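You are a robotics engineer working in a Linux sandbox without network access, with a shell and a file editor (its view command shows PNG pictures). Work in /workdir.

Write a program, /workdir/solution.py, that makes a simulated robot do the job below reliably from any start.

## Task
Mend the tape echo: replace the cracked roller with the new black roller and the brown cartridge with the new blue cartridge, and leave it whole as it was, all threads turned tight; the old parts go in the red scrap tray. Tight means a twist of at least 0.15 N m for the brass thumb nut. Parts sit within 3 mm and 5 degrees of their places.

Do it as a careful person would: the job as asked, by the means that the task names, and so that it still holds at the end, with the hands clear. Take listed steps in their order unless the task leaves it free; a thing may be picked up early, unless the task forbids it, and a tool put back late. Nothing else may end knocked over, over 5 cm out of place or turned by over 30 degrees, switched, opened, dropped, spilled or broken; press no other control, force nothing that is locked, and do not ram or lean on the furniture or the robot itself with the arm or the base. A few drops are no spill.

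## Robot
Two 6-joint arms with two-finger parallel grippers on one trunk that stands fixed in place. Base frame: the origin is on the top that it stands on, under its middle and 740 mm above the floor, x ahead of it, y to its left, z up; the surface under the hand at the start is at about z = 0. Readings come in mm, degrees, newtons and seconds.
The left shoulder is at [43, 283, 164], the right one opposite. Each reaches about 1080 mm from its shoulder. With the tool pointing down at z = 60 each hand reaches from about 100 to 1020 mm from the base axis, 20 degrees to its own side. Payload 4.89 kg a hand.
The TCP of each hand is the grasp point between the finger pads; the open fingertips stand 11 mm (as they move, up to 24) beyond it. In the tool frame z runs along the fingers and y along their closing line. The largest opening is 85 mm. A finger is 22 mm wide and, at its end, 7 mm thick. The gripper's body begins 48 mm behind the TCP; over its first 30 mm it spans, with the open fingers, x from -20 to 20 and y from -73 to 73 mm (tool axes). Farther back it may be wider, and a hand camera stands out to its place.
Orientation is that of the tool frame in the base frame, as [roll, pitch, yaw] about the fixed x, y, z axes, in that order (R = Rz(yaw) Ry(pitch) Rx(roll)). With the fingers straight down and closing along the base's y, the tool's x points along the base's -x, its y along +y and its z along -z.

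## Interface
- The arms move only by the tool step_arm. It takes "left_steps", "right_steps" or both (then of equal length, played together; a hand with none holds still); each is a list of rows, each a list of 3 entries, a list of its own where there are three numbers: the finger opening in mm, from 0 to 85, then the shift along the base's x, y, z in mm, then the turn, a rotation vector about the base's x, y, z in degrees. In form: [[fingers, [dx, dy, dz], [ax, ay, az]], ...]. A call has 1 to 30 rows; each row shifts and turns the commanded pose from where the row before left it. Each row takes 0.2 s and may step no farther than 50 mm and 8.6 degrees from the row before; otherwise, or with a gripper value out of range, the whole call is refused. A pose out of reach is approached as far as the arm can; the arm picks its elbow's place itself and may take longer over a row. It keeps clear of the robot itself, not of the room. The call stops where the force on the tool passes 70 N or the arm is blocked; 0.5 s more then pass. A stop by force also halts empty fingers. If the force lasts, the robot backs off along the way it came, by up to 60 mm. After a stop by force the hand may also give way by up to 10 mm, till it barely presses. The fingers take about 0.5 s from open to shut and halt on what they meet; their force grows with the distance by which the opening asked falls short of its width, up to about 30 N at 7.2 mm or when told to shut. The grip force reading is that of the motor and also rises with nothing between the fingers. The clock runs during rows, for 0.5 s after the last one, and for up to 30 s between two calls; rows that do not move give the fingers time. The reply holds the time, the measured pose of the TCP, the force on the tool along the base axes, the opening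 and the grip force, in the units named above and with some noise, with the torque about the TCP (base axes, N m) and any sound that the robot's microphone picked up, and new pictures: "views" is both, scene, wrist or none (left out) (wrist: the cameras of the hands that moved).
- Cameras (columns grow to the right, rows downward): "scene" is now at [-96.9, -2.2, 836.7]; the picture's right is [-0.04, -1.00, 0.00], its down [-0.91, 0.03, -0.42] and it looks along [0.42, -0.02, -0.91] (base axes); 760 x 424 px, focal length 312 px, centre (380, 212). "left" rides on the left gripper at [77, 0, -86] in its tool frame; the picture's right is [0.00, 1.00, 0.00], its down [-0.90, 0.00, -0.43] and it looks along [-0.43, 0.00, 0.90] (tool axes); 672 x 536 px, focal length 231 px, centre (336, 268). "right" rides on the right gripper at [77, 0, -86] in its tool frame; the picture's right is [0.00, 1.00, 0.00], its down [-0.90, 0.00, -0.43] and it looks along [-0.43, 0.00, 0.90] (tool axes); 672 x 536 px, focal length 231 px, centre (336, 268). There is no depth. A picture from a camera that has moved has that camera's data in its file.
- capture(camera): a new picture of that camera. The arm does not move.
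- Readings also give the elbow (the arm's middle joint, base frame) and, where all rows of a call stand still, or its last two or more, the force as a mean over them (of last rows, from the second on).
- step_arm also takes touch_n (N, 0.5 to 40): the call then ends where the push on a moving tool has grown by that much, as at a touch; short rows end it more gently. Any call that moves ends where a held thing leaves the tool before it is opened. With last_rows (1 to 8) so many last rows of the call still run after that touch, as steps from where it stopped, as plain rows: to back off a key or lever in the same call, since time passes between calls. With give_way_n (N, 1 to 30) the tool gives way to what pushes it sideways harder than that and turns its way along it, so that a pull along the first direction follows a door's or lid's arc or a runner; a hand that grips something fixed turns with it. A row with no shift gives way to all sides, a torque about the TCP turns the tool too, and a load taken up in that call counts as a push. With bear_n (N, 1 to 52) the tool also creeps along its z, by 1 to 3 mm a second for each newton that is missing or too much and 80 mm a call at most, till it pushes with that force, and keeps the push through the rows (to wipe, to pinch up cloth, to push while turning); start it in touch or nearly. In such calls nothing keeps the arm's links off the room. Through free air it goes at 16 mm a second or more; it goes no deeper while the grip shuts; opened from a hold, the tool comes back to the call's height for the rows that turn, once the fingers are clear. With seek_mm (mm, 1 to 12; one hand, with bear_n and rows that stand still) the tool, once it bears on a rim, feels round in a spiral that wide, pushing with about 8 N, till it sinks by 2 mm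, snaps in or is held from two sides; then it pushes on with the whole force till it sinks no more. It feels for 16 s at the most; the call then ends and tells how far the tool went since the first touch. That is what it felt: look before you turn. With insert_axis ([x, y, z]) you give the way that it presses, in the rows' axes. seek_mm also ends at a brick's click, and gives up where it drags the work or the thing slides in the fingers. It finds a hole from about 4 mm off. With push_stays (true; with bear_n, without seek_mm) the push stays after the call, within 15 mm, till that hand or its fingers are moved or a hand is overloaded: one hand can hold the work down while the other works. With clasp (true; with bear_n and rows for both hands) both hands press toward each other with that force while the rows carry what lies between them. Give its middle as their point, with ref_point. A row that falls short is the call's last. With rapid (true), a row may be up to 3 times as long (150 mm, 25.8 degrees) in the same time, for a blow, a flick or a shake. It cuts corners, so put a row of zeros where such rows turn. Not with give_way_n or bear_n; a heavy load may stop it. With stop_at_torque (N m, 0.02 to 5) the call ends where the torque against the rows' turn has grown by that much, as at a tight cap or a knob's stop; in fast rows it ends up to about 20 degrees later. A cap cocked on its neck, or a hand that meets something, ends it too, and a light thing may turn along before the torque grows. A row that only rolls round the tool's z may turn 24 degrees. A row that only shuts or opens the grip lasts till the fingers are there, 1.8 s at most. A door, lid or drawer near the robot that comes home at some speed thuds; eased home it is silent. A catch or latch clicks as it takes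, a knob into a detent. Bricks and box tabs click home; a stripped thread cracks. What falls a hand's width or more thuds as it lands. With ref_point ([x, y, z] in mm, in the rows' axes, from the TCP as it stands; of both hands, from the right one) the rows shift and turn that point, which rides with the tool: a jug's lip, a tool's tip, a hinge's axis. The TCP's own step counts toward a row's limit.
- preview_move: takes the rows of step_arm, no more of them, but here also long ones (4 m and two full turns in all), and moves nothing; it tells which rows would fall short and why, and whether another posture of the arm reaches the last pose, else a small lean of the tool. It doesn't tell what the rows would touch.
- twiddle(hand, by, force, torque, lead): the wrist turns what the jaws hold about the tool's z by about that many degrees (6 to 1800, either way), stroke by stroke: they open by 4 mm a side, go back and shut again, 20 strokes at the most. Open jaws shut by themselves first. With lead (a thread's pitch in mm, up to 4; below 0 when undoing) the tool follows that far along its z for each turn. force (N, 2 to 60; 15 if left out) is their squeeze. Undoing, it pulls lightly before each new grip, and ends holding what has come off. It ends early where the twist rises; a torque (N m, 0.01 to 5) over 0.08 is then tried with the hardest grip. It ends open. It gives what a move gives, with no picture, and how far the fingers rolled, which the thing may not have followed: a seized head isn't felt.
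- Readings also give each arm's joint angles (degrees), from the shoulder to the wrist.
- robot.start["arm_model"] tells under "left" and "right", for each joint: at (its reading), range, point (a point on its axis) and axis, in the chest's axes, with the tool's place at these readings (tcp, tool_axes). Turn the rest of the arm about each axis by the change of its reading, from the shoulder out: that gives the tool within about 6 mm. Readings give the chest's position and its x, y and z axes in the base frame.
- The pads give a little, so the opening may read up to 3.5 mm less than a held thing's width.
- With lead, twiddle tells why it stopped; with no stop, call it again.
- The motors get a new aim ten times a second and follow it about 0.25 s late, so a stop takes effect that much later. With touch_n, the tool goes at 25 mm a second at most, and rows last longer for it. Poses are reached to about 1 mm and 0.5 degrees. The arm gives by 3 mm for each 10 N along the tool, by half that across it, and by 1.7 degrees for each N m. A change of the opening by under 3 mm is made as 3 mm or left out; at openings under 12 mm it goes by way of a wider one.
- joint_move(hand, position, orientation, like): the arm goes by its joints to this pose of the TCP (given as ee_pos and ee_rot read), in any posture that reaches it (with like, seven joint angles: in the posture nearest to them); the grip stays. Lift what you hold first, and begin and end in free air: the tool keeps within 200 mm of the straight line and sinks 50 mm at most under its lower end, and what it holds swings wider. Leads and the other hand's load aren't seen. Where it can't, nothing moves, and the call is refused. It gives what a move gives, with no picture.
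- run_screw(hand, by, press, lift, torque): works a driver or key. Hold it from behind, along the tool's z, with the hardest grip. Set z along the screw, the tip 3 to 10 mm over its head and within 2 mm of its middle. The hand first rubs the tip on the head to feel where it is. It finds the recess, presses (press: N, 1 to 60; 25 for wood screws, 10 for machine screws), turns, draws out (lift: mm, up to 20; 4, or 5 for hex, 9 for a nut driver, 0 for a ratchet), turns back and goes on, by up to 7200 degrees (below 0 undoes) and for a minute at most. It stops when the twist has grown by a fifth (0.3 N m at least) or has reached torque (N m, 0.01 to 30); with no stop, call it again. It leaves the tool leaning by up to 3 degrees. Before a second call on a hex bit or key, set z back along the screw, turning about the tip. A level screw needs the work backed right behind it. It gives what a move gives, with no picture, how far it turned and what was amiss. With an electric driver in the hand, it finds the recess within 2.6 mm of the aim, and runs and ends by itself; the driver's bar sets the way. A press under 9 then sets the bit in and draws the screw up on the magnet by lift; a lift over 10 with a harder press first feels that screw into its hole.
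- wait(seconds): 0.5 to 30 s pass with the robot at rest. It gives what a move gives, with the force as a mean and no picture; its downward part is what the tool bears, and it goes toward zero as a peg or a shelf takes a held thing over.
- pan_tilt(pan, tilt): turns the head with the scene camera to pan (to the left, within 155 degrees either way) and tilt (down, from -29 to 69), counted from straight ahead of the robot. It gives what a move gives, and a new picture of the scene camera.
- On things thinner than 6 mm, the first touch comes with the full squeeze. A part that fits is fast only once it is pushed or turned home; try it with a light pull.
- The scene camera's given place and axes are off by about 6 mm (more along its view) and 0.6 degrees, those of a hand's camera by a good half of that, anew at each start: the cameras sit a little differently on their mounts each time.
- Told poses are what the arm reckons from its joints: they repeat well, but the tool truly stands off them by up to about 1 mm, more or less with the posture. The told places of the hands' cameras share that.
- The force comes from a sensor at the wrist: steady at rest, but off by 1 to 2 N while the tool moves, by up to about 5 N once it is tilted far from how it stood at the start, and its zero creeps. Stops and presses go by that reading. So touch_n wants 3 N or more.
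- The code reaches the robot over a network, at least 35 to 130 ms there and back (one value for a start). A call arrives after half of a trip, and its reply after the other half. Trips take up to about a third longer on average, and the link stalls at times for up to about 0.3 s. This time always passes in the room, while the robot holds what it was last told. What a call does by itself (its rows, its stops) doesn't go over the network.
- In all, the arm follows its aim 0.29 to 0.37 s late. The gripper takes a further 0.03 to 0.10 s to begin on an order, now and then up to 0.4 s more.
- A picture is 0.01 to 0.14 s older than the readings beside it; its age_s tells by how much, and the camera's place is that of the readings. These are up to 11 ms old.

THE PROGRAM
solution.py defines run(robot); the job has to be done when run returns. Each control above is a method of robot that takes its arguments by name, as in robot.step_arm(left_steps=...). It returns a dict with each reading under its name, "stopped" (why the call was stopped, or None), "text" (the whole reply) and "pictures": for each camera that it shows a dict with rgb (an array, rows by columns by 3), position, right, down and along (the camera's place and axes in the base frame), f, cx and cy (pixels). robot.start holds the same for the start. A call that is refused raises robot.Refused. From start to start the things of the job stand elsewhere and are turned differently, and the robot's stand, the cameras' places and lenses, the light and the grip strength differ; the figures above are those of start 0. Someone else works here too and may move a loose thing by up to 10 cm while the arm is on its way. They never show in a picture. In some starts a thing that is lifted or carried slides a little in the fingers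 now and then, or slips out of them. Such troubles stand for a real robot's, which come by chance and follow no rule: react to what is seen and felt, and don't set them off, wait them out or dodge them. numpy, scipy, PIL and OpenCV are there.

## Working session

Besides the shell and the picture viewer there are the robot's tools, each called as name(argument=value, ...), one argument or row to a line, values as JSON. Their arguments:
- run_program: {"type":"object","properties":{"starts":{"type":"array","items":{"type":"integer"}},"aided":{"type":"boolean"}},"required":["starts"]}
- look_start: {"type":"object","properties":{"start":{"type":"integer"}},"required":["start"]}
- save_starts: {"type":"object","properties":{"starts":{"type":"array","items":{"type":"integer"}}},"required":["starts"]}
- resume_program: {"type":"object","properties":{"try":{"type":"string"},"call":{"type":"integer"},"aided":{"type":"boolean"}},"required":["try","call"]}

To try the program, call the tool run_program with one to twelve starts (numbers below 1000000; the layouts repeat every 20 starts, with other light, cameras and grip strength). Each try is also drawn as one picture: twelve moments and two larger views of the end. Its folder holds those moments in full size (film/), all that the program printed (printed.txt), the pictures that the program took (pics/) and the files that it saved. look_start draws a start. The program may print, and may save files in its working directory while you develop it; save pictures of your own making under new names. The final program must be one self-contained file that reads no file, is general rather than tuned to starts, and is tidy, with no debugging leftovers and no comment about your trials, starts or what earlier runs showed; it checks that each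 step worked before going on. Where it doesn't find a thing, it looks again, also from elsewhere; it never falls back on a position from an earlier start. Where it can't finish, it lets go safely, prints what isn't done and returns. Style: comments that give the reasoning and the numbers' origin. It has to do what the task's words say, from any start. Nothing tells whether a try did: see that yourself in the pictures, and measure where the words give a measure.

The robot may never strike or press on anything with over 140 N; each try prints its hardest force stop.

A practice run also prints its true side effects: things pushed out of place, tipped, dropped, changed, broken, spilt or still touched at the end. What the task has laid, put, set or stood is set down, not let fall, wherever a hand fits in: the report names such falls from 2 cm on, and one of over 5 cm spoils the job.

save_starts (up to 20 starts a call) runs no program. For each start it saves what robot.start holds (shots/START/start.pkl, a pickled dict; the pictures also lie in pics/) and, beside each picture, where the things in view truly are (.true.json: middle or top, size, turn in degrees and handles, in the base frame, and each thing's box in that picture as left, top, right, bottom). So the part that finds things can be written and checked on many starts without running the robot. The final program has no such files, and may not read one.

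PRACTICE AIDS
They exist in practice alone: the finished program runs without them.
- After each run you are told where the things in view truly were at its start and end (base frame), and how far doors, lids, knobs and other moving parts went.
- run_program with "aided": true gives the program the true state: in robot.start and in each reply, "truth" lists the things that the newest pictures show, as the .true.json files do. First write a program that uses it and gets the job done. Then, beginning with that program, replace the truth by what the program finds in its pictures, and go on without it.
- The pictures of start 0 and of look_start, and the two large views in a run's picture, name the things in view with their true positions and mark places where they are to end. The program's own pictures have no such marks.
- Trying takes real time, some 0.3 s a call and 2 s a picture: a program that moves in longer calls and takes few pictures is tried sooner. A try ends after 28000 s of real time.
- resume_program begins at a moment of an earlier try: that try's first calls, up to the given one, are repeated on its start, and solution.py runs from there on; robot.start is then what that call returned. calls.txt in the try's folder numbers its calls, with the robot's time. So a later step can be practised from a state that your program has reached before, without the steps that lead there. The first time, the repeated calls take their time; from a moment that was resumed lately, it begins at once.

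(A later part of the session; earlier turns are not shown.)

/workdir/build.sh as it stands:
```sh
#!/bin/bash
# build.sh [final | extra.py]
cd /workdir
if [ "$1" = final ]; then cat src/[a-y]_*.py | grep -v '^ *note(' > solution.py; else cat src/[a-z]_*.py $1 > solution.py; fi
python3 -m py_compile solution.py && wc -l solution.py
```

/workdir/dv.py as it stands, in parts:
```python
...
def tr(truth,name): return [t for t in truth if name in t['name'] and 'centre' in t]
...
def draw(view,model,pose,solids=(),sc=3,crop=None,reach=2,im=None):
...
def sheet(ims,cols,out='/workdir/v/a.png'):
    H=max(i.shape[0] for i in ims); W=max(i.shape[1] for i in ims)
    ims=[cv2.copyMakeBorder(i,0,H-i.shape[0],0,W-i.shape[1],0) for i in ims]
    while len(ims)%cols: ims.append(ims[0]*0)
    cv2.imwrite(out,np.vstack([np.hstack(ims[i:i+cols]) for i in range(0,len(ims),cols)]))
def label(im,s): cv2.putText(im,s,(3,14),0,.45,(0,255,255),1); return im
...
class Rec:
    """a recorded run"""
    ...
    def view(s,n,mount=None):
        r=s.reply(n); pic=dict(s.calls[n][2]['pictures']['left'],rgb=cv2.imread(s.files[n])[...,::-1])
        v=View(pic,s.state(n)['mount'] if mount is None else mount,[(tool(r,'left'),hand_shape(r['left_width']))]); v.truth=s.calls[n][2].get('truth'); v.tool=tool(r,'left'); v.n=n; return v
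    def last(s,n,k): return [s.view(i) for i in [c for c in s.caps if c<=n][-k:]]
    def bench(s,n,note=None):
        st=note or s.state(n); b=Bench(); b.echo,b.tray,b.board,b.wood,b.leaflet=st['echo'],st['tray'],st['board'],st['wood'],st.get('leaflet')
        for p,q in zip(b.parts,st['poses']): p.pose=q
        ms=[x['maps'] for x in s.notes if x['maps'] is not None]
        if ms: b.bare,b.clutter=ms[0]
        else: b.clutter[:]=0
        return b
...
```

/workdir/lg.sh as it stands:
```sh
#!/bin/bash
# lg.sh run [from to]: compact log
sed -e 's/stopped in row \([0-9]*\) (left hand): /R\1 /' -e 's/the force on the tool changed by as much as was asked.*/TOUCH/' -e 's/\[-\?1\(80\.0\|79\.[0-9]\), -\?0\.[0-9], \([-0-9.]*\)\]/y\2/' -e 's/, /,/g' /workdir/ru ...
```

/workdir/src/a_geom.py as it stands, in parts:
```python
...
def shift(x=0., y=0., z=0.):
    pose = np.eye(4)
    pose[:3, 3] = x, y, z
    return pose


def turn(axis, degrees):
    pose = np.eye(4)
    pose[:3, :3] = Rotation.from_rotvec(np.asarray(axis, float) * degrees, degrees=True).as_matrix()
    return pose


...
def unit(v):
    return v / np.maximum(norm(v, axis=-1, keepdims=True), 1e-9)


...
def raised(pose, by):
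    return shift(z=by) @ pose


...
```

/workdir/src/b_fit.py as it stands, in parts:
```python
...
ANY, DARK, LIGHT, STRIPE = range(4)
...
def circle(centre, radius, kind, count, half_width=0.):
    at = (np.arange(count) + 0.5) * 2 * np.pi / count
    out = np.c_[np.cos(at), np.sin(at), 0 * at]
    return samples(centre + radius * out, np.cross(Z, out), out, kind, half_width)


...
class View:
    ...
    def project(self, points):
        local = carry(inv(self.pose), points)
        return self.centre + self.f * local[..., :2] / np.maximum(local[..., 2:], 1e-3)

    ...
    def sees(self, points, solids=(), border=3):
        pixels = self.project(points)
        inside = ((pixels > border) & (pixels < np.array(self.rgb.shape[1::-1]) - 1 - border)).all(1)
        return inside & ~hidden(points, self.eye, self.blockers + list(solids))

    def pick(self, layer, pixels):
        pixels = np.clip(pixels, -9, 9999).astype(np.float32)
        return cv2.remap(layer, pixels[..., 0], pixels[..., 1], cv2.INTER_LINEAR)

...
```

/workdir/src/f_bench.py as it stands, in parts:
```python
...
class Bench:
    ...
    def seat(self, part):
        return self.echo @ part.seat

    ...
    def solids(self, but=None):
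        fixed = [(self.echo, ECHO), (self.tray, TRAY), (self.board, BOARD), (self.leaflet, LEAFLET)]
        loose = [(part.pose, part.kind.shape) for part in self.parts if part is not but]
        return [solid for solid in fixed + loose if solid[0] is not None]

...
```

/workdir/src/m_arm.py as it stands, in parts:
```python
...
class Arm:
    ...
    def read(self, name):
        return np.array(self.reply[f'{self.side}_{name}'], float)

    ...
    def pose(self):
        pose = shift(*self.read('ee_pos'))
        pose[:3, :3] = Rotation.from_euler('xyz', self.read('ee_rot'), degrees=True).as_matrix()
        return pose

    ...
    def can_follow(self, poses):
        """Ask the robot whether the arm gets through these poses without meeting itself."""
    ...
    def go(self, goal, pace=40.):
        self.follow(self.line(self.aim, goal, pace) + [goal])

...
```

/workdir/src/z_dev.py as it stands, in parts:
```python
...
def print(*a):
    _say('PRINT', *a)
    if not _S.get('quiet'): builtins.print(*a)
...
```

```bash
cd /workdir; for s in 0 1 2 3 9 12; do echo == $s; ./lg.sh 025_start$s | grep -v " step " | grep -v "confirm\|echo echo\|done" | cut -c1-140 | awk '/cracked/{c++} c<5'; done
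```

```text
== 0
  * 30 calibrate echo 0.94 [257.9  17.8  -0.6] tilt 0.0 yaw -6.2 | err [-1.1 -0.2 -0.6] t0 y-96.0 [-4.19 -1.51  1.57  0.41  0.26  0.19]
  * 36 inspect blue cartridge 0.46 [294.1 354.5  27.1] tilt 180.0 yaw -164.9 | err [-5.9  0.5 10.1] t11 y-74.0
  * 42 inspect blue cartridge 0.31 [577.4  78.5 197.2] tilt 87.5 yaw -22.7 | err [ 277.4 -275.5  180.2] t11 y-74.0
  * 48 inspect blue cartridge 0.44 [575.8  77.8 191.3] tilt 86.3 yaw 130.5 | err [ 275.8 -276.2  174.3] t11 y-74.0
  * 54 inspect new roller 0.99 [378.4 259.7  12.6] tilt 0.0 yaw 0.0 | err [-0.6 -0.3 -2.4] t0 y-101.0
  * 60 inspect new roller 0.98 [377.9 260.1  13.3] tilt 0.0 yaw -0.0 | err [-1.1  0.1 -1.7] t0 y-101.0
  * 66 inspect left thumb nut 0.91 [294.8  99.4 123.4] tilt 0.0 yaw -6.2 | err [-1.2  0.4 -0.2] t0 y-96.0
  * 110 inspect left thumb nut 0.88 [415.5  67.6   7.5] tilt 0.0 yaw 135.1 | err [-0.5 -0.4 -1.1] t0 y-66.0
  * 116 inspect right thumb nut 0.93 [276.2 -69.9 123.9] tilt 0.0 yaw -6.2 | err [-0.8  0.1  0.3] t0 y-96.0
  * 162 inspect right thumb nut 0.93 [407.2 -67.9   7.6] tilt 0.0 yaw 44.9 | err [-0.8  0.1 -1. ] t0 y-113.0
  * 168 inspect cover 0.91 [285.8  14.8 126.4] tilt 0.0 yaw -6.2 | err [-1.2 -0.2 -1. ] t0 y-96.0
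178 preview left hand would fall short: row 16 (row 16: joint 3 at its end (1 is at the shoulder); short by 7.0 mm and 0.0 degrees; another 
  * 191 inspect cover 0.97 [407.9 492.6  46.6] tilt 0.0 yaw -2.9 | err [-1.1 -0.4 -0.8] t0 y-93.0
  * 197 inspect red cap 0.93 [265.  -21.2 101.2] tilt 0.0 yaw -6.2 | err [-1.  -0.2 -0.3] t0 y-96.0
  * 218 inspect red cap 0.93 [392.6  -4.6   4. ] tilt 0.0 yaw -0.0 | err [-0.4  0.4 -1.5] t0 y-90.0
  * 224 inspect cracked roller 0.94 [377.3 258.4  14.9] tilt 5.8 yaw -0.1 | err [111.3 279.4 -75.1] t0 y-96.0
  * 230 inspect cracked roller 0.55 [295.6 360.9  14.2] tilt 35.8 yaw -45.0
  * 236 inspect cracked roller 0.73 [408.6  82.3  15.8] tilt 6.6 yaw 0.1
  * 251 inspect cracked roller 0.46 [264.4 -20.6  90.6] tilt 0.0 yaw -6.2 | err [-1.6  0.4  0.6] t0 y-96.0
== 1
  * 30 calibrate echo 0.93 [268.3 -62.1  -0.3] tilt 0.0 yaw -12.2 | err [ 0.2 -0.1 -0.3] t0 y-102.0 [-1.22  2.71 -5.06 -0.12  0.07  0.  ]
  * 36 inspect blue cartridge 0.96 [316.6 255.7  17.6] tilt 0.0 yaw 80.9 | err [ 0.6 -0.3 -0.4] t0 y-9.0
37 preview left hand would fall short: row 14,15,17 (row 14: the arm would meet the other arm; short by 11.0 mm and 1.0 degrees; no clear po
41 preview left hand would fall short: row 8,9,10,11,12,13 (row 8: the arm would meet the other arm; short by 7.0 mm and 8.0 degrees; anothe
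  * 44 inspect new roller 0.71 [ 435.7 -124.2   66.6] tilt 36.8 yaw -44.9 | err [ 100.7 -286.2   51.6] t0 y32.0
  * 50 inspect new roller 0.40 [317.3 -25.6 113. ] tilt 47.5 yaw 91.6 | err [ -17.7 -187.6   98. ] t0 y32.0
  * 56 inspect new roller 0.99 [335.3 162.   13.5] tilt 0.0 yaw 0.0 | err [ 0.3 -0.  -1.5] t0 y32.0
  * 62 inspect left thumb nut 0.84 [313.6  15.1 124.4] tilt 0.0 yaw -12.2 | err [0.6 0.1 0.8] t0 y-102.0
  * 120 inspect left thumb nut 0.67 [238.4 164.    2.9] tilt 13.6 yaw -136.6 | err [ 0.8  1.1 -8.7] t46 y-35.0
  * 126 inspect right thumb nut 0.91 [ 277.3 -151.2  124.3] tilt 0.0 yaw -12.1 | err [ 0.3 -0.2  0.7] t0 y-102.0
  * 171 inspect right thumb nut 0.89 [ 377.1 -252.     8.1] tilt 0.0 yaw 0.1 | err [ 0.1  0.  -0.5] t0 y-158.0
  * 177 inspect cover 0.93 [295.7 -68.  126.9] tilt 0.0 yaw -12.2 | err [ 0.7 -0.  -0.5] t0 y-102.0
  * 199 inspect cover 0.99 [296.9 156.   55. ] tilt 0.0 yaw 74.7 | err [ 0.9 -0.  -0.4] t0 y-15.0
  * 205 inspect red cap 0.82 [ 270.8 -101.5  102. ] tilt 0.0 yaw -12.2 | err [0.8 0.5 0.5] t0 y-102.0
  * 226 inspect red cap 0.90 [ 385.1 -187.4    3.7] tilt 0.0 yaw -0.1 | err [ 1.1  0.6 -1.8] t0 y-90.0
  * 232 inspect cracked roller 0.54 [ 277.5 -102.2   77.3] tilt 39.2 yaw 89.8 | err [  7.5  -0.2 -12.7] t0 y-102.0
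PRINT Trying again: the fingers cannot get at the cracked roller.
  * 239 inspect cracked roller 0.49 [ 270.5 -101.4   90.1] tilt 0.0 yaw -12.2 | err [0.5 0.6 0.1] t0 y-102.0
  * 254 inspect cracked roller 0.50 [ 270.6 -101.2   89.5] tilt 0.0 yaw 0.0 | err [ 0.6  0.8 -0.5] t0 y-102.0
264 preview left hand would fall short: row 10,11,12,13,14 (row 10: the arm would meet the other arm; short by 9.0 mm and 1.0 degrees; no cl
265 preview left hand would fall short: row 13,14 (row 13: the arm would meet the other arm; short by 20.0 mm and 0.0 degrees; no clear post
266 preview left hand would fall short: row 10,11,12,13,14,15 (row 10: the arm would meet the other arm; short by 5.0 mm and 1.0 degrees; an
276 preview left hand would fall short: row 5,6,7,8,9 (row 5: the arm would meet the other arm; short by 10.0 mm and 8.0 degrees; no clear p
277 preview left hand would fall short: row 4,5 (row 4: the arm would meet the other arm; short by 5.0 mm and 2.0 degrees; no clear posture 
281 preview left hand would fall short: row 5,6,7,8,9 (row 5: the arm would meet the other arm; short by 9.0 mm and 7.0 degrees; no clear po
282 preview left hand would fall short: row 5 (row 5: the arm would meet the other arm; short by 13.0 mm and 5.0 degrees; no clear posture r
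286 preview left hand would fall short: row 5,6,7,8,9,10,11,12,13 (row 5: the arm would meet the other arm; short by 0.0 mm and 4.0 degrees;
== 2
  * 30 calibrate echo 0.94 [253.5  31.2  -0.1] tilt 0.0 yaw -10.0 | err [ 0.5  0.2 -0.1] t0 y-100.0 [-2.01 -3.45  0.4  -0.04  0.27  0.23]
  * 36 inspect blue cartridge 0.66 [449.1 228.9  20.1] tilt 167.4 yaw -135.6 | err [-3.9 -3.1  2.1] t12 y-48.0
  * 42 inspect new roller 0.96 [368.1 202.5  12. ] tilt 39.2 yaw -89.9 | err [ 1.1 -0.5 -1. ] t39 y81.0
  * 48 inspect left thumb nut 0.90 [295.6 110.3 123.6] tilt 0.0 yaw -10.0 | err [ 0.6 -0.7  0. ] t0 y-100.0
  * 98 inspect left thumb nut 0.94 [441.2  93.4   8.3] tilt 0.0 yaw 45.1 | err [ 0.2 -0.6 -0.3] t0 y112.0
  * 104 inspect right thumb nut 0.91 [266.7 -57.4 124.1] tilt 0.0 yaw -10.0 | err [ 0.7 -0.4  0.5] t0 y-100.0
  * 151 inspect right thumb nut 0.90 [415.8 -62.    8.6] tilt 0.0 yaw 45.1 | err [ 0.8 -0.   0. ] t0 y-113.0
  * 157 inspect cover 0.96 [281.2  26.6 127. ] tilt 0.0 yaw -9.9 | err [ 0.2 -0.4 -0.4] t0 y-100.0
  * 179 inspect cover 0.99 [367.2 483.9  46.9] tilt 0.0 yaw -0.1 | err [ 0.2 -0.1 -0.5] t0 y-90.0
  * 185 inspect red cap 0.93 [258.2  -8.1 101.8] tilt 0.0 yaw -9.9 | err [ 1.2 -0.1  0.3] t0 y-100.0
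  * 206 inspect red cap 0.91 [ 264.  -196.4    4.6] tilt 0.0 yaw 0.0 | err [ 1.  -0.4 -0.9] t0 y-90.0
  * 212 inspect cracked roller 0.50 [257.5  -8.   90.3] tilt 0.0 yaw -10.0 | err [0.5 0.  0.3] t0 y-100.0
  * 227 inspect cracked roller 0.63 [437.1  88.2   7. ] tilt 32.3 yaw -0.3 | err [180.1  96.2 -83. ] t0 y-100.0
  * 233 inspect cracked roller 0.38 [631.7 329.   10.7] tilt 46.9 yaw 0.6
234 preview left hand would fall short: row 12,13,14,15,16,17 (row 12: the arm would meet the other arm; short by 26.0 mm and 0.0 degrees; n
235 preview left hand would fall short: row 13,14,15,16,17 (row 13: the arm would meet the other arm; short by 36.0 mm and 2.0 degrees; no c
236 preview left hand would fall short: row 12,13,14,15,16,17 (row 12: the arm would meet the other arm; short by 37.0 mm and 2.0 degrees; n
237 preview left hand would fall short: row 12,13,14,15 (row 12: the arm would meet the other arm; short by 26.0 mm and 0.0 degrees; no clea
238 preview left hand would fall short: row 12,13,14,15,16,17 (row 12: the arm would meet the other arm; short by 4.0 mm and 0.0 degrees; no
239 preview left hand would fall short: row 12,13,14,15,16,17 (row 12: the arm would meet the other arm; short by 26.0 mm and 3.0 degrees; n
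240 preview left hand would fall short: row 13,14,15,16 (row 13: the arm would meet the other arm; short by 37.0 mm and 2.0 degrees; no clea
241 preview left hand would fall short: row 12,13,14,15 (row 12: the arm would meet the other arm; short by 40.0 mm and 2.0 degrees; no clea
242 preview left hand would fall short: row 12,13,14,15,16,17,18 (row 12: the arm would meet the other arm; short by 25.0 mm and 0.0 degrees
243 preview left hand would fall short: row 12,13,14,15,16 (row 12: the arm would meet the other arm; short by 29.0 mm and 0.0 degrees; no c
244 preview left hand would fall short: row 12,13,14,15,16,17 (row 12: the arm would meet the other arm; short by 18.0 mm and 3.0 degrees; n
245 preview left hand would fall short: row 13,14,15,16,17 (row 13: the arm would meet the other arm; short by 9.0 mm and 1.0 degrees; no cl
246 preview left hand would fall short: row 11,12,13,14,15 (row 11: the arm would meet the other arm; short by 10.0 mm and 1.0 degrees; no c
247 preview left hand would fall short: row 13,14,15,16,17,18 (row 13: the arm would meet the other arm; short by 39.0 mm and 2.0 degrees; n
248 preview left hand would fall short: row 13,14,15 (row 13: the arm would meet the other arm; short by 30.0 mm and 2.0 degrees; no clear p
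249 preview left hand would fall short: row 12,13,14,15,16,17 (row 12: the arm would meet the other arm; short by 16.0 mm and 1.0 degrees; n
250 preview left hand would fall short: row 12,13,14,15,16,17 (row 12: the arm would meet the other arm; short by 5.0 mm and 0.0 degrees; no
251 preview left hand would fall short: row 12,13,14,15,16,17 (row 12: the arm would meet the other arm; short by 7.0 mm and 1.0 degrees; no
252 preview left hand would fall short: row 13,14,15,16,17 (row 13: the arm would meet the other arm; short by 40.0 mm and 16.0 degrees; no 
253 preview left hand would fall short: row 13,14,15,16,17 (row 13: the arm would meet the other arm; short by 35.0 mm and 0.0 degrees; no c
254 preview left hand would fall short: row 12,13,14 (row 12: the arm would meet the other arm; short by 40.0 mm and 0.0 degrees; no clear p
255 preview left hand would fall short: row 12,13,14,15,16,17,18 (row 12: the arm would meet the other arm; short by 4.0 mm and 1.0 degrees;
256 preview left hand would fall short: row 12,13,14,15,16 (row 12: the arm would meet the other arm; short by 28.0 mm and 4.0 degrees; no c
257 preview left hand would fall short: row 12,13,14,15,16,17,18 (row 12: the arm would meet the other arm; short by 15.0 mm and 1.0 degrees
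258 preview left hand would fall short: row 12,13,14,15 (row 12: the arm would meet the other arm; short by 5.0 mm and 1.0 degrees; no clear
259 preview left hand would fall short: row 14,15,16,17 (row 14: the arm would meet the other arm; short by 28.0 mm and 3.0 degrees; no clea
260 preview left hand would fall short: row 12,13,14,15,16,17,18 (row 12: the arm would meet the other arm; short by 26.0 mm and 2.0 degrees
261 preview left hand would fall short: row 16,17,18,19,20,21,22 (row 16: the arm would meet the other arm; short by 10.0 mm and 2.0 degrees
262 preview left hand would fall short: row 13,14,15,16,17 (row 13: the arm would meet the other arm; short by 39.0 mm and 14.0 degrees; no 
263 preview left hand would fall short: row 13,14,15,16,17,18 (row 13: the arm would meet the other arm; short by 37.0 mm and 2.0 degrees; n
264 preview left hand would fall short: row 13,14,15 (row 13: the arm would meet the other arm; short by 34.0 mm and 2.0 degrees; no clear p
265 preview left hand would fall short: row 15 (row 15: the arm would meet the other arm; short by 40.0 mm and 2.0 degrees; no clear posture
266 preview left hand would fall short: row 12,13,14,15 (row 12: the arm would meet the other arm; short by 38.0 mm and 2.0 degrees; no clea
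267 preview left hand would fall short: row 12,13,14,15,16,17,18 (row 12: the arm would meet the other arm; short by 24.0 mm and 4.0 degrees
268 preview left hand would fall short: row 12,13,14,15,16 (row 12: the arm would meet the other arm; short by 25.0 mm and 11.0 degrees; no 
269 preview left hand would fall short: row 13,14,15,16 (row 13: the arm would meet the other arm; short by 36.0 mm and 6.0 degrees; no clea
270 preview left hand would fall short: row 12,13,14,15,16,17,18 (row 12: the arm would meet the other arm; short by 18.0 mm and 3.0 degrees
271 preview left hand would fall short: row 13,14,15,16 (row 13: the arm would meet the other arm; short by 19.0 mm and 3.0 degrees; no clea
272 preview left hand would fall short: row 13,14,15,16,17 (row 13: the arm would meet the other arm; short by 37.0 mm and 11.0 degrees; no 
273 preview left hand would fall short: row 13,14,15,16,17,18,19 (row 13: the arm would meet the other arm; short by 19.0 mm and 2.0 degrees
274 preview left hand would fall short: row 14,15,16 (row 14: the arm would meet the other arm; short by 16.0 mm and 2.0 degrees; no clear p
275 preview left hand would fall short: row 13,14,15 (row 13: the arm would meet the other arm; short by 10.0 mm and 1.0 degrees; no clear p
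276 preview left hand would fall short: row 12,13,14,15,16 (row 12: the arm would meet the other arm; short by 32.0 mm and 3.0 degrees; no c
277 preview left hand would fall short: row 16,17,18,19,20,21,22,23,24 (row 16: the arm would meet the other arm; short by 30.0 mm and 7.0 d
278 preview left hand would fall short: row 12,13,14,15,16,17 (row 12: the arm would meet the other arm; short by 19.0 mm and 6.0 degrees; n
279 preview left hand would fall short: row 12,13,14,15,16,17 (row 12: the arm would meet the other arm; short by 15.0 mm and 3.0 degrees; n
280 preview left hand would fall short: row 13,14,15,16 (row 13: the arm would meet the other arm; short by 25.0 mm and 5.0 degrees; no clea
281 preview left hand would fall short: row 12,13,14,15,16,17,18 (row 12: the arm would meet the other arm; short by 10.0 mm and 4.0 degrees
282 preview left hand would fall short: row 12,13,14,15,16,17,18,19 (row 12: the arm would meet the other arm; short by 23.0 mm and 3.0 degr
283 preview left hand would fall short: row 15,16,17 (row 15: the arm would meet the other arm; short by 18.0 mm and 3.0 degrees; no clear p
284 preview left hand would fall short: row 12,13,14 (row 12: the arm would meet the other arm; short by 11.0 mm and 2.0 degrees; no clear p
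285 preview left hand would fall short: row 12,13,14,15,16,17,18 (row 12: the arm would meet the other arm; short by 17.0 mm and 5.0 degrees
286 preview left hand would fall short: row 16,17,18,19,20,21 (row 16: the arm would meet the other arm; short by 22.0 mm and 6.0 degrees; n
287 preview left hand would fall short: row 17,18,19,20,21,22 (row 17: the arm would meet the other arm; short by 26.0 mm and 6.0 degrees; n
288 preview left hand would fall short: row 12,13,14,15 (row 12: the arm would meet the other arm; short by 25.0 mm and 10.0 degrees; no cle
289 preview left hand would fall short: row 12,13,14,15,16,17,18 (row 12: the arm would meet the other arm; short by 15.0 mm and 5.0 degrees
290 preview left hand would fall short: row 12,13,14,15,16,17,18,19 (row 12: the arm would meet the other arm; short by 32.0 mm and 6.0 degr
291 preview left hand would fall short: row 13,14,15,16,17,18 (row 13: the arm would meet the other arm; short by 25.0 mm and 5.0 degrees; n
292 preview left hand would fall short: row 12,13,14,15,16,17,18 (row 12: the arm would meet the other arm; short by 16.0 mm and 6.0 degrees
293 preview left hand would fall short: row 12,13,14,15 (row 12: the arm would meet the other arm; short by 37.0 mm and 12.0 degrees; no cle
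294 preview left hand would fall short: row 13,14,15,16,17,18 (row 13: the arm would meet the other arm; short by 17.0 mm and 5.0 degrees; n
295 preview left hand would fall short: row 16,17,18,19,20,21,22,23 (row 16: the arm would meet the other arm; short by 19.0 mm and 4.0 degr
296 preview left hand would fall short: row 16,17,18,19,20,21,22,23,24 (row 16: the arm would meet the other arm; short by 24.0 mm and 5.0 d
297 preview left hand would fall short: row 12,13,14,15,16 (row 12: the arm would meet the other arm; short by 16.0 mm and 6.0 degrees; no c
298 preview left hand would fall short: row 12,13,14,15,16,17,18 (row 12: the arm would meet the other arm; short by 38.0 mm and 12.0 degree
299 preview left hand would fall short: row 12,13,14,15,16,17 (row 12: the arm would meet the other arm; short by 21.0 mm and 6.0 degrees; n
300 preview left hand would fall short: row 16,17,18,19,20,21,22,23,24,25 (row 16: the arm would meet the other arm; short by 9.0 mm and 2.0
  * 306 inspect cracked roller 0.48 [329.2  35.7  98.8] tilt 26.8 yaw -135.9 | err [72.2 43.7  8.8] t0 y-100.0
== 3
  * 30 calibrate echo 0.94 [286.9  31.5  -0.6] tilt 0.0 yaw -2.7 | err [ 0.9  0.5 -0.6] t0 y-93.0 [ 1.02 -0.7  -4.93 -0.04 -0.01  0.19]
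  * 36 inspect blue cartridge 0.97 [322.9 325.2  17.3] tilt 0.0 yaw 164.9 | err [ 0.9  0.2 -0.7] t0 y-105.0
  * 42 inspect new roller 0.99 [402.2 259.   13.4] tilt 0.0 yaw 0.0 | err [ 0.2  0.  -1.6] t0 y96.0
  * 48 inspect left thumb nut 0.84 [318.9 115.1 123.9] tilt 0.0 yaw -2.7 | err [0.9 0.1 0.3] t0 y-93.0
  * 90 inspect left thumb nut 0.94 [256.7 229.    8.4] tilt 0.0 yaw 60.1 | err [ 0.7  0.  -0.2] t0 y-97.0
  * 96 inspect right thumb nut 0.86 [310.6 -54.8 123.8] tilt 0.0 yaw -2.7 | err [0.6 0.2 0.2] t0 y-93.0
  * 138 inspect right thumb nut 0.94 [433.1 -75.8   7.8] tilt 0.0 yaw 30.1 | err [ 0.1  0.2 -0.8] t0 y-127.0
  * 144 inspect cover 0.92 [315.1  30.2 126.3] tilt 0.0 yaw -2.7 | err [ 1.1  0.2 -1.1] t0 y-93.0
  * 166 inspect cover 0.99 [359.5 492.3  46.7] tilt 0.0 yaw 0.3 | err [ 0.5  0.3 -0.7] t0 y-90.0
  * 172 inspect red cap 0.94 [296.1  -7.2 101.5] tilt 0.0 yaw -2.7 | err [ 1.1 -0.2 -0. ] t0 y-93.0
  * 193 inspect red cap 0.92 [432.9  -4.7   4.2] tilt 0.0 yaw -0.3 | err [ 0.9  0.3 -1.3] t0 y-90.0
  * 199 inspect cracked roller 0.53 [295.4  -6.9  89.7] tilt 0.0 yaw -2.7 | err [ 0.4  0.1 -0.3] t0 y-93.0
  * 226 inspect cracked roller 0.78 [422.4 -93.4  17.5] tilt 4.7 yaw -0.0 | err [ 86.4 101.6   6.5] t0 y-30.0
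  * 232 inspect cracked roller 0.28 [428.4 -85.3   5.2] tilt 56.2 yaw -139.0 | err [ 92.4 109.7  -5.8] t0 y-30.0
  * 247 inspect cracked roller 0.76 [420.7 -61.6  24.4] tilt 48.4 yaw 134.4 | err [ 84.7 133.4  13.4] t0 y-30.0
== 9
  * 30 calibrate echo 0.94 [243.2 -60.   -0.2] tilt 0.0 yaw 1.9 | err [ 1.2 -0.  -0.2] t0 y-88.0 [ 1.9  -0.99  1.96 -0.02 -0.21 -0.22]
  * 36 inspect blue cartridge 0.93 [394.2 232.5  17.5] tilt 0.0 yaw 78.7 | err [ 1.2  0.5 -0.5] t0 y169.0
  * 42 inspect new roller 0.99 [409.4 124.5  13.8] tilt 0.0 yaw 0.0 | err [ 1.4  0.5 -1.2] t0 y-78.0
  * 48 inspect left thumb nut 0.86 [268.2  25.8 124. ] tilt 0.0 yaw 1.9 | err [ 1.2 -0.2  0.4] t0 y-88.0
  * 93 inspect left thumb nut 0.94 [226.  156.6   8.2] tilt 0.0 yaw 0.2 | err [ 1.   0.6 -0.4] t0 y157.0
  * 99 inspect right thumb nut 0.91 [ 273.9 -144.1  124.3] tilt 0.0 yaw 1.9 | err [ 0.9 -0.1  0.7] t0 y-88.0
  * 140 inspect right thumb nut 0.92 [ 416.3 -107.9    8.6] tilt 0.0 yaw 44.7 | err [ 1.3  0.1 -0. ] t0 y-113.0
  * 146 inspect cover 0.91 [271.1 -59.  127. ] tilt 0.0 yaw 1.9 | err [ 1.1 -0.  -0.4] t0 y-88.0
  * 167 inspect cover 0.96 [416.1 -60.1  47.2] tilt 0.0 yaw 0.1 | err [ 1.1 -0.1 -0.2] t0 y-90.0
  * 173 inspect red cap 0.91 [255.8 -97.9 100.6] tilt 0.0 yaw 1.9 | err [ 1.8  0.1 -0.9] t0 y-88.0
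  * 194 inspect red cap 0.84 [ 279.5 -259.5    4.9] tilt 0.0 yaw 0.0 | err [ 1.5  0.5 -0.6] t0 y-90.0
  * 200 inspect cracked roller 0.93 [408.1 122.2  16.2] tilt 6.2 yaw -0.1 | err [154.1 220.2 -73.8] t0 y-88.0
  * 206 inspect cracked roller 0.44 [ 519.3 -141.8    9.4] tilt 36.9 yaw -0.0
  * 221 inspect cracked roller 0.65 [223.9 146.3   4. ] tilt 30.2 yaw 89.6 | err [-30.1 244.3 -86. ] t0 y-88.0
  * 227 inspect cracked roller 0.69 [400.8 122.8  19.6] tilt 6.3 yaw 0.1
== 12
  * 30 calibrate echo 0.93 [189.1  36.1  -0.6] tilt 0.0 yaw 12.8 | err [ 0.1  0.1 -0.6] t0 y-77.0 [ 2.5  -5.27 -4.55  0.03 -0.18  0.23]
  * 36 inspect blue cartridge 0.68 [239.1 354.5  14. ] tilt 164.9 yaw -26.8 | err [-3.9  1.5 -2. ] t9 y75.0
  * 42 inspect blue cartridge 0.94 [242.9 353.3  14.8] tilt 8.9 yaw 164.4 | err [-0.1  0.3 -1.2] t9 y75.0
  * 48 inspect new roller 0.96 [215.4 283.5  13.4] tilt 0.0 yaw -0.0 | err [ 0.4  0.5 -1.6] t0 y73.0
  * 54 inspect left thumb nut 0.87 [196.8 125.  123.8] tilt 0.0 yaw 12.8 | err [-0.2  0.   0.2] t0 y-77.0
  * 100 inspect left thumb nut 0.93 [271.1 235.9   8. ] tilt 0.0 yaw 45.2 | err [ 0.1 -0.1 -0.6] t0 y-113.0
  * 106 inspect right thumb nut 0.94 [235.6 -40.4 123.1] tilt 0.0 yaw 12.9 | err [ 0.6  0.6 -0.5] t0 y-77.0
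  * 156 inspect right thumb nut 0.94 [334.5 428.1   8.1] tilt 0.0 yaw 29.9 | err [-0.5  1.1 -0.5] t0 y-127.0
  * 162 inspect cover 0.89 [216.3  42.3 126.5] tilt 0.0 yaw 12.9 | err [ 0.3  0.3 -0.9] t0 y-77.0
  * 184 inspect cover 0.91 [327.6 564.   46.8] tilt 0.0 yaw 15.1 | err [-0.4  1.  -0.6] t0 y-75.0
  * 190 inspect red cap 0.86 [208.5   1.5 101. ] tilt 0.0 yaw 12.9 | err [ 0.5  0.5 -0.5] t0 y-77.0
  * 211 inspect red cap 0.93 [304.2 292.5   4.2] tilt 0.0 yaw -0.2 | err [ 0.2  0.5 -1.3] t0 y-90.0
  * 217 inspect cracked roller 0.63 [208.2   1.5  88.7] tilt 0.0 yaw 12.9 | err [ 0.2  0.5 -1.3] t0 y-77.0
227 preview left hand would fall short: row 11,12,13,14,15 (row 11: the arm would meet the other arm; short by 5.0 mm and 1.0 degrees; no cl
237 preview left hand would fall short: row 4,5,6,7,8,9,10 (row 4: the arm would meet the other arm; short by 5.0 mm and 3.0 degrees; anothe
  * 246 inspect cracked roller 0.32 [ 342.3 -258.4    0.9] tilt 36.5 yaw -44.7 | err [ 78.3 -54.4 -10.1] t0 y-74.0
  * 261 inspect cracked roller 0.42 [372.3 -65.4 155.7] tilt 86.4 yaw 0.8 | err [108.3 138.6 144.7] t0 y-74.0
  * 267 inspect cracked roller 0.53 [434.2 344.8  13.3] tilt 58.6 yaw 95.6
```

```bash
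cd /workdir; cat > lg.sh <<'E'
#!/bin/bash
# lg.sh run [from to]: compact log
sed -e 's/stopped in row \([0-9]*\) (left hand): /R\1 /' -e 's/the force on the tool changed by as much as was asked.*/TOUCH/' -e 's/\[-\?1\(80\.0\|79\.[0-9]\), -\?0\.[0-9], \([-0-9.]*\)\]/y\2/' -e 's/, /,/g' -e 's/preview left hand would fall short: row [0-9,]* (row/pv/' -e 's/; short by.*//' -e 's/  */ /g' -e 's/ tilt 0.0//' /workdir/runs/$1/log.txt | awk -v a=${2:-0} -v b=${3:-99999} '{n=($1=="*")?$2:$1; if(n+0>0) c=n+0; p=($2=="pv"); if(c>=a&&c<=b&&!(p&&q)) print; q=p}' | cut -c1-170
E
cat > /tmp/a.py <<'E'
exec(open('/workdir/dv.py').read())
ims=[]
for run,n in (('0',251),('1',232),('2',212),('3',199),('12',217),('9',200)):
    R=Rec('025_start'+run); b=R.bench(n); p=b.rollers[0]
    for v in R.last(n,2): ims.append(label(draw(v,p.kind.edges,b.seat(p),b.solids(p),sc=4,crop=200),run))
for run,n in (('3',226),('12',246),('1',None)):
    R=Rec('025_start'+run)
    if n is None: n=[x['n'] for x in R.notes if x['tag']=='inspect' and x['n']>290][0]
    b=R.bench(n); p=b.rollers[0]
    for v in R.last(n,2):
        t=tr(v.truth,'cracked')[0]; ims.append(label(draw(v,p.kind.edges,shift(*t['centre']),b.solids(p),sc=4,crop=200),run))
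sheet(ims,6)
E
python3 /tmp/a.py; ls runs/025_start1/film | head -20
```

```text
00_0s.png
01_27s.png
02_54s.png
03_90s.png
04_113s.png
05_150s.png
06_186s.png
07_236s.png
08_295s.png
09_386s.png
10_492s.png
11_584s.png
```

View /workdir/v/a.png

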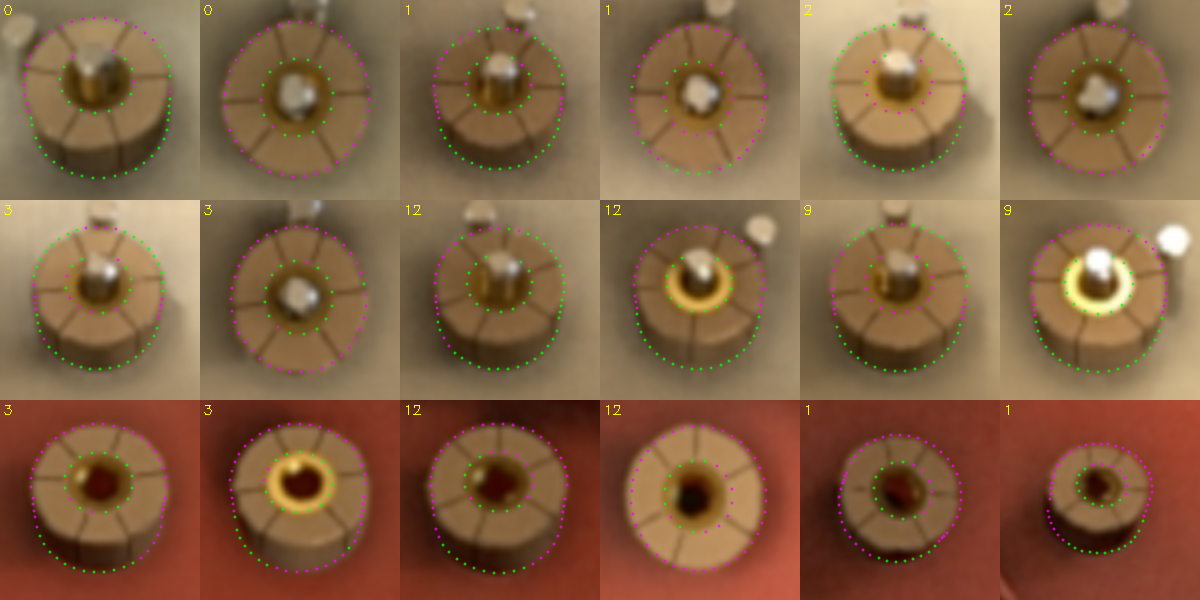

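View /workdir/runs/025_start1/film.png

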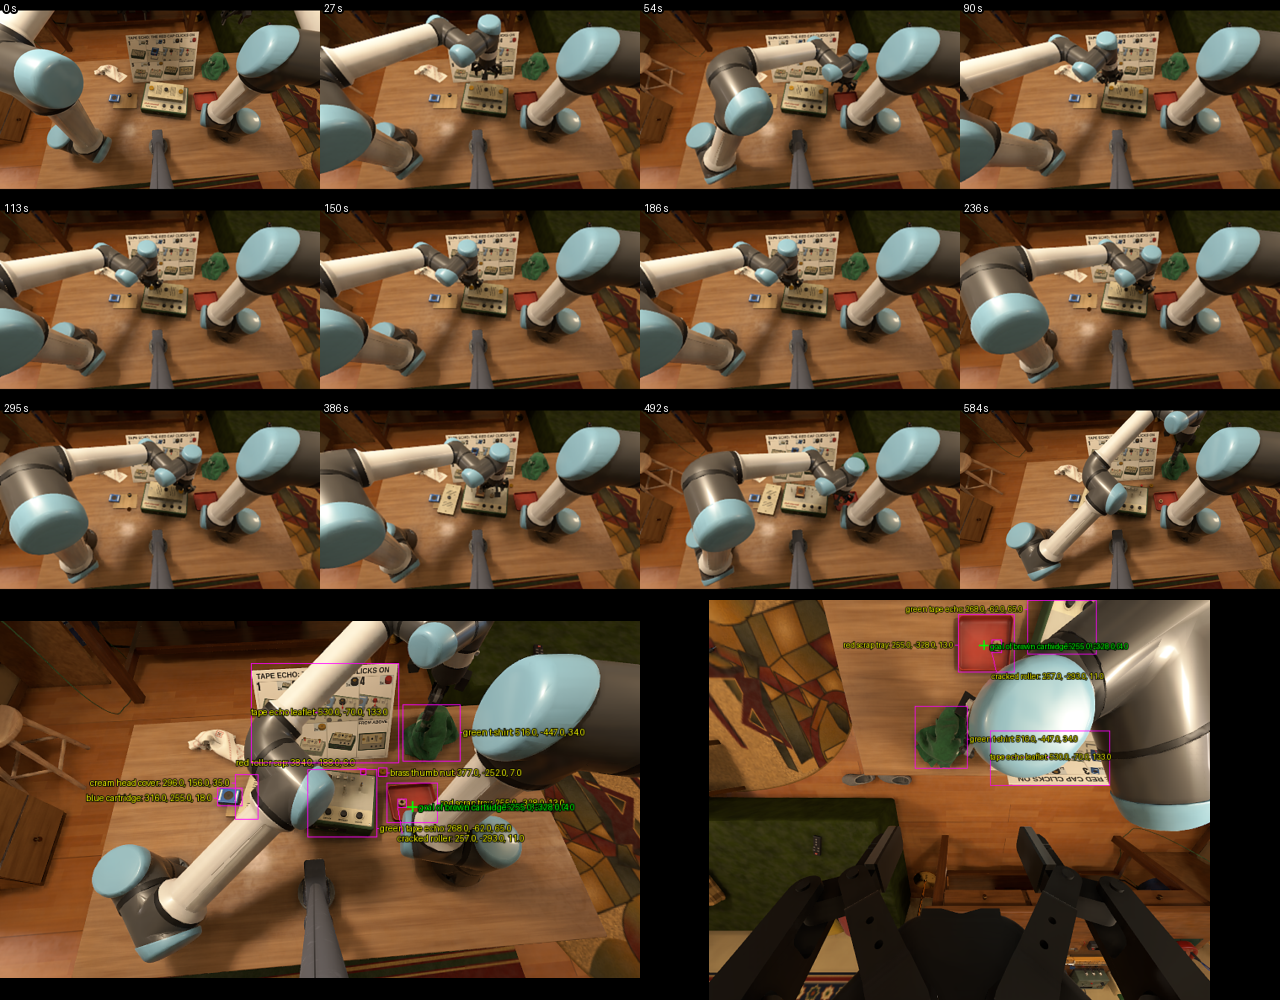

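```bash
cd /workdir; cat > /tmp/a.py <<'E'
exec(open('/workdir/dv.py').read())
ring=lambda r,z: circle(z*Z,r,ANY,12)[:,:3]
P={'cracked':ring(9.3,6.5),'black roller':ring(9.3,6.5),'nut':ring(8.5,6.1),'roller cap':ring(4,5),'blue cart':ring(19,10),'brown cart':ring(19,10),'spares board':ring(42,4),'head cover':ring(6,25.4)}
out={k:[] for k in P}
for s in (0,1,2,3,9,12):
    R=Rec('025_start%d'%s); b0=R.bench(60); print(s,'board',None if b0.board is None else b0.board[:3,3],'wood',b0.wood)
    for i in R.caps[::2]+R.caps[1:2]:
        v=R.view(i); 
        for k,pts in P.items():
            for t in tr(v.truth or [],k):
                if t.get('tilt',0)>15: continue
                q=pts+t['centre']
                if v.sees(q).all() and (k not in('cracked','brown cart','roller cap') or t['centre'][2]<50 or tr(v.truth,'head cover')==[] or tr(v.truth,'head cover')[0]['centre'][2]<60):
                    out[k].append(np.r_[np.median(v.pick(v.tint,v.project(q)[None])[0],0)-b0.wood,s,norm(v.eye-t['centre']),t['centre'][2]])
pickle.dump(out,open('/tmp/tints.pkl','wb'))
for k,a in out.items():
    a=np.array(a); print(k,len(a))
    for c,nm in enumerate(('red','yel','light','shade')): print('    ',nm,np.percentile(a[:,c],[2,10,30,50,70,90,98]))
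a=np.array(out['spares board'])
for s in (0,1,2,3,9,12): 
    if (a[:,4]==s).any(): print(s,np.median(a[a[:,4]==s],0))
E
python3 /tmp/a.py
```

```text
0 board [346.29 288.03  -0.  ] wood [ 0.28  0.43  4.89 -0.  ]
1 board None wood [ 0.36  0.45  4.81 -0.  ]
2 board [404.33 279.57  -0.  ] wood [ 0.34  0.49  4.91 -0.  ]
3 board [351.2  284.91  -0.  ] wood [ 0.35  0.46  4.8  -0.  ]
9 board [371.82 178.5   -0.  ] wood [ 0.39  0.54  4.75 -0.  ]
12 board None wood [ 0.29  0.44  4.72 -0.  ]
cracked 76
     red [-0.09 -0.07 -0.03 -0.01  0.02  0.17  0.26]
     yel [-0.04 -0.03  0.01  0.04  0.06  0.09  0.14]
     light [-1.64 -1.   -0.48 -0.25 -0.07  0.12  0.24]
     shade [-0.58 -0.49 -0.37  0.15  0.28  0.53  1.02]
black roller 134
     red [-0.23 -0.21 -0.16 -0.13 -0.09 -0.05 -0.01]
     yel [-0.27 -0.22 -0.16 -0.12 -0.07  0.02  0.18]
     light [-1.42 -0.87 -0.71 -0.64 -0.5   0.2   0.45]
     shade [-0.06  0.09  0.65  0.76  0.8   0.87  1.19]
nut 287
     red [-0.35 -0.28 -0.03  0.04  0.07  0.11  0.16]
     yel [-0.4  -0.14  0.55  0.8   0.94  1.03  1.16]
     light [-1.11 -0.6  -0.4  -0.23  0.04  0.54  0.72]
     shade [-0.56 -0.3  -0.03  0.11  0.27  0.47  0.63]
roller cap 80
     red [0.11 0.44 0.59 0.71 0.78 0.83 0.86]
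     yel [-0.24 -0.21 -0.14 -0.1  -0.07 -0.02  0.01]
     light [-1.25 -0.8  -0.57 -0.39 -0.27 -0.    0.25]
     shade [-0.04  0.06  0.14  0.21  0.27  0.45  0.6 ]
blue cart 114
     red [-0.88 -0.81 -0.75 -0.67 -0.56 -0.41 -0.31]
     yel [-0.86 -0.84 -0.81 -0.78 -0.72 -0.62 -0.49]
     light [-0.38 -0.15 -0.06 -0.01  0.04  0.16  0.41]
     shade [-0.32 -0.16 -0.01  0.02  0.06  0.13  0.2 ]
brown cart 39
     red [-0.3  -0.05  0.04  0.11  0.13  0.19  0.23]
     yel [-0.37 -0.19 -0.03  0.03  0.1   0.21  0.29]
     light [-0.74 -0.73 -0.51 -0.43 -0.3  -0.09  0.56]
     shade [-0.1   0.    0.06  0.13  0.28  0.47  0.55]
spares board 104
     red [-0.25 -0.21 -0.13 -0.1  -0.09 -0.02  0.07]
     yel [-0.15 -0.08 -0.03 -0.01  0.01  0.08  0.2 ]
     light [-0.34 -0.07  0.27  0.31  0.36  0.42  0.45]
     shade [-0.17 -0.12 -0.06 -0.04 -0.03 -0.01  0.02]
head cover 112
     red [-0.23 -0.22 -0.2  -0.18 -0.16 -0.11 -0.08]
     yel [-0.31 -0.29 -0.27 -0.23 -0.19 -0.15 -0.08]
     light [-1.43 -1.23 -0.93 -0.68 -0.51 -0.18 -0.05]
     shade [0.36 0.48 0.71 0.9  0.99 1.07 1.17]
0 [ -0.12  -0.03   0.34  -0.03   0.   369.69   4.  ]
1 [ -0.16  -0.08   0.25  -0.03   1.   397.05   4.  ]
2 [ -0.17  -0.04   0.37  -0.04   2.   421.65   4.  ]
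3 [ -0.09   0.01   0.29  -0.06   3.   402.33   4.  ]
9 [ -0.09   0.01   0.3   -0.1    9.   394.85   4.  ]
12 [ -0.01   0.07   0.26  -0.04  12.   366.26   4.  ]
```

```bash
cd /workdir; cat > /tmp/x.py <<'E'
def run(robot):
    for p,t in ((-80,35),(-140,35)): robot.pan_tilt(pan=p,tilt=t)
    idle=Arm(robot,'right')
    idle.go(raised(idle.aim,440-idle.aim[2,3]))
    here=idle.aim[:3,3]-idle.base; h=np.degrees(np.arctan2(here[1],here[0])); r=norm(here[:2]); start=idle.aim
    builtins.print(h,r,idle.joints)
    poses=[shift(*idle.base)@turn(Z,t*(-125-h))@shift(*-idle.base)@shift(*(t*(520-r)*unit(here*(1,1,0))))@start for t in np.arange(1,41)/40]
    builtins.print(idle.can_follow(poses))
    builtins.print(idle.run(poses), idle.pose[:3,3], idle.joints, idle.read('elbow'))
    for p,t in ((-120,40),(-40,60)): robot.pan_tilt(pan=p,tilt=t)
E
./build.sh /tmp/x.py
```

```text
1684 solution.py
```

run_program(
  starts=[1],
)

```text
start 1: the program ran to its end; ended at 18 s after 8 calls; force stops 0; side effects: none; picture: runs/026_start1/film.png
truly, at the start (base frame, mm): green tape echo middle [268.0, -62.0, 65.0], turned -102.0 degrees; new black roller middle [335.0, 162.0, 15.0], turned 32.0 degrees; blue cartridge middle [316.0, 256.0, 18.0], turned -9.0 degrees; cream head cover middle [295.0, -68.0, 107.0], turned -102.0 degrees; brass thumb nut middle [313.0, 15.0, 122.0], turned -102.0 degrees; brass thumb nut middle [277.0, -151.0, 122.0], turned -102.0 degrees; scrap tray top [255.0, -328.0, 4.0], turned -89.0 degrees; green t-shirt middle [516.0, -447.0, 34.0], its own corners (two of the hem, then the upper outer ends) [[447.0, -447.0, 2.0], [504.0, -447.0, 1.0], [545.0, -541.0, 1.0], [457.0, -365.0, 5.0]], the middle of its top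 edge [607.0, -452.0, 2.0], 21% lying open; tape echo leaflet middle [530.0, -70.0, 133.0], turned -90.0 degrees; napkin middle [532.0, 312.0, 18.0], its own corners [[556.0, 421.0, 1.0], [512.0, 339.0, 2.0], [496.0, 180.0, 1.0], [584.0, 289.0, 1.0]], 26% lying open
truly, at the end (base frame, mm): green tape echo middle [268.0, -62.0, 65.0], turned -102.0 degrees; new black roller middle [335.0, 162.0, 15.0], turned 32.0 degrees; blue cartridge middle [316.0, 256.0, 18.0], turned -9.0 degrees; cream head cover middle [295.0, -68.0, 107.0], turned -102.0 degrees; brass thumb nut middle [313.0, 15.0, 122.0], turned -102.0 degrees; brass thumb nut middle [277.0, -151.0, 122.0], turned -102.0 degrees; scrap tray top [255.0, -328.0, 4.0], turned -89.0 degrees; tape echo leaflet middle [530.0, -70.0, 133.0], turned -90.0 degrees; napkin middle [532.0, 312.0, 18.0], its own corners [[556.0, 421.0, 1.0], [512.0, 339.0, 2.0], [496.0, 180.0, 1.0], [584.0, 289.0, 1.0]], 26% lying open
-2.6478215089783737 517.3523460853347 [-17.7   2.5  73.7  76.3  89.9 -17.6]
True
None [-238.3 -845.5  440.2] [-140.     2.8   73.5   76.4   90.   -17.5] [  49.  -438.8  589. ]
```

```bash
cd /workdir; ls runs/026_start1/pics/*.png; python3 - <<'E'
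exec(open('/workdir/dv.py').read())
fs=sorted(glob.glob('/workdir/runs/026_start1/pics/*_scene.png'))[-4:]
sheet([cv2.resize(cv2.imread(f),None,fx=.7,fy=.7,interpolation=cv2.INTER_AREA) for f in fs],2)
E
```

```text
runs/026_start1/pics/000_left.png
runs/026_start1/pics/000_right.png
runs/026_start1/pics/000_scene.png
runs/026_start1/pics/001_scene.png
runs/026_start1/pics/002_scene.png
runs/026_start1/pics/008_scene.png
runs/026_start1/pics/009_scene.png
```

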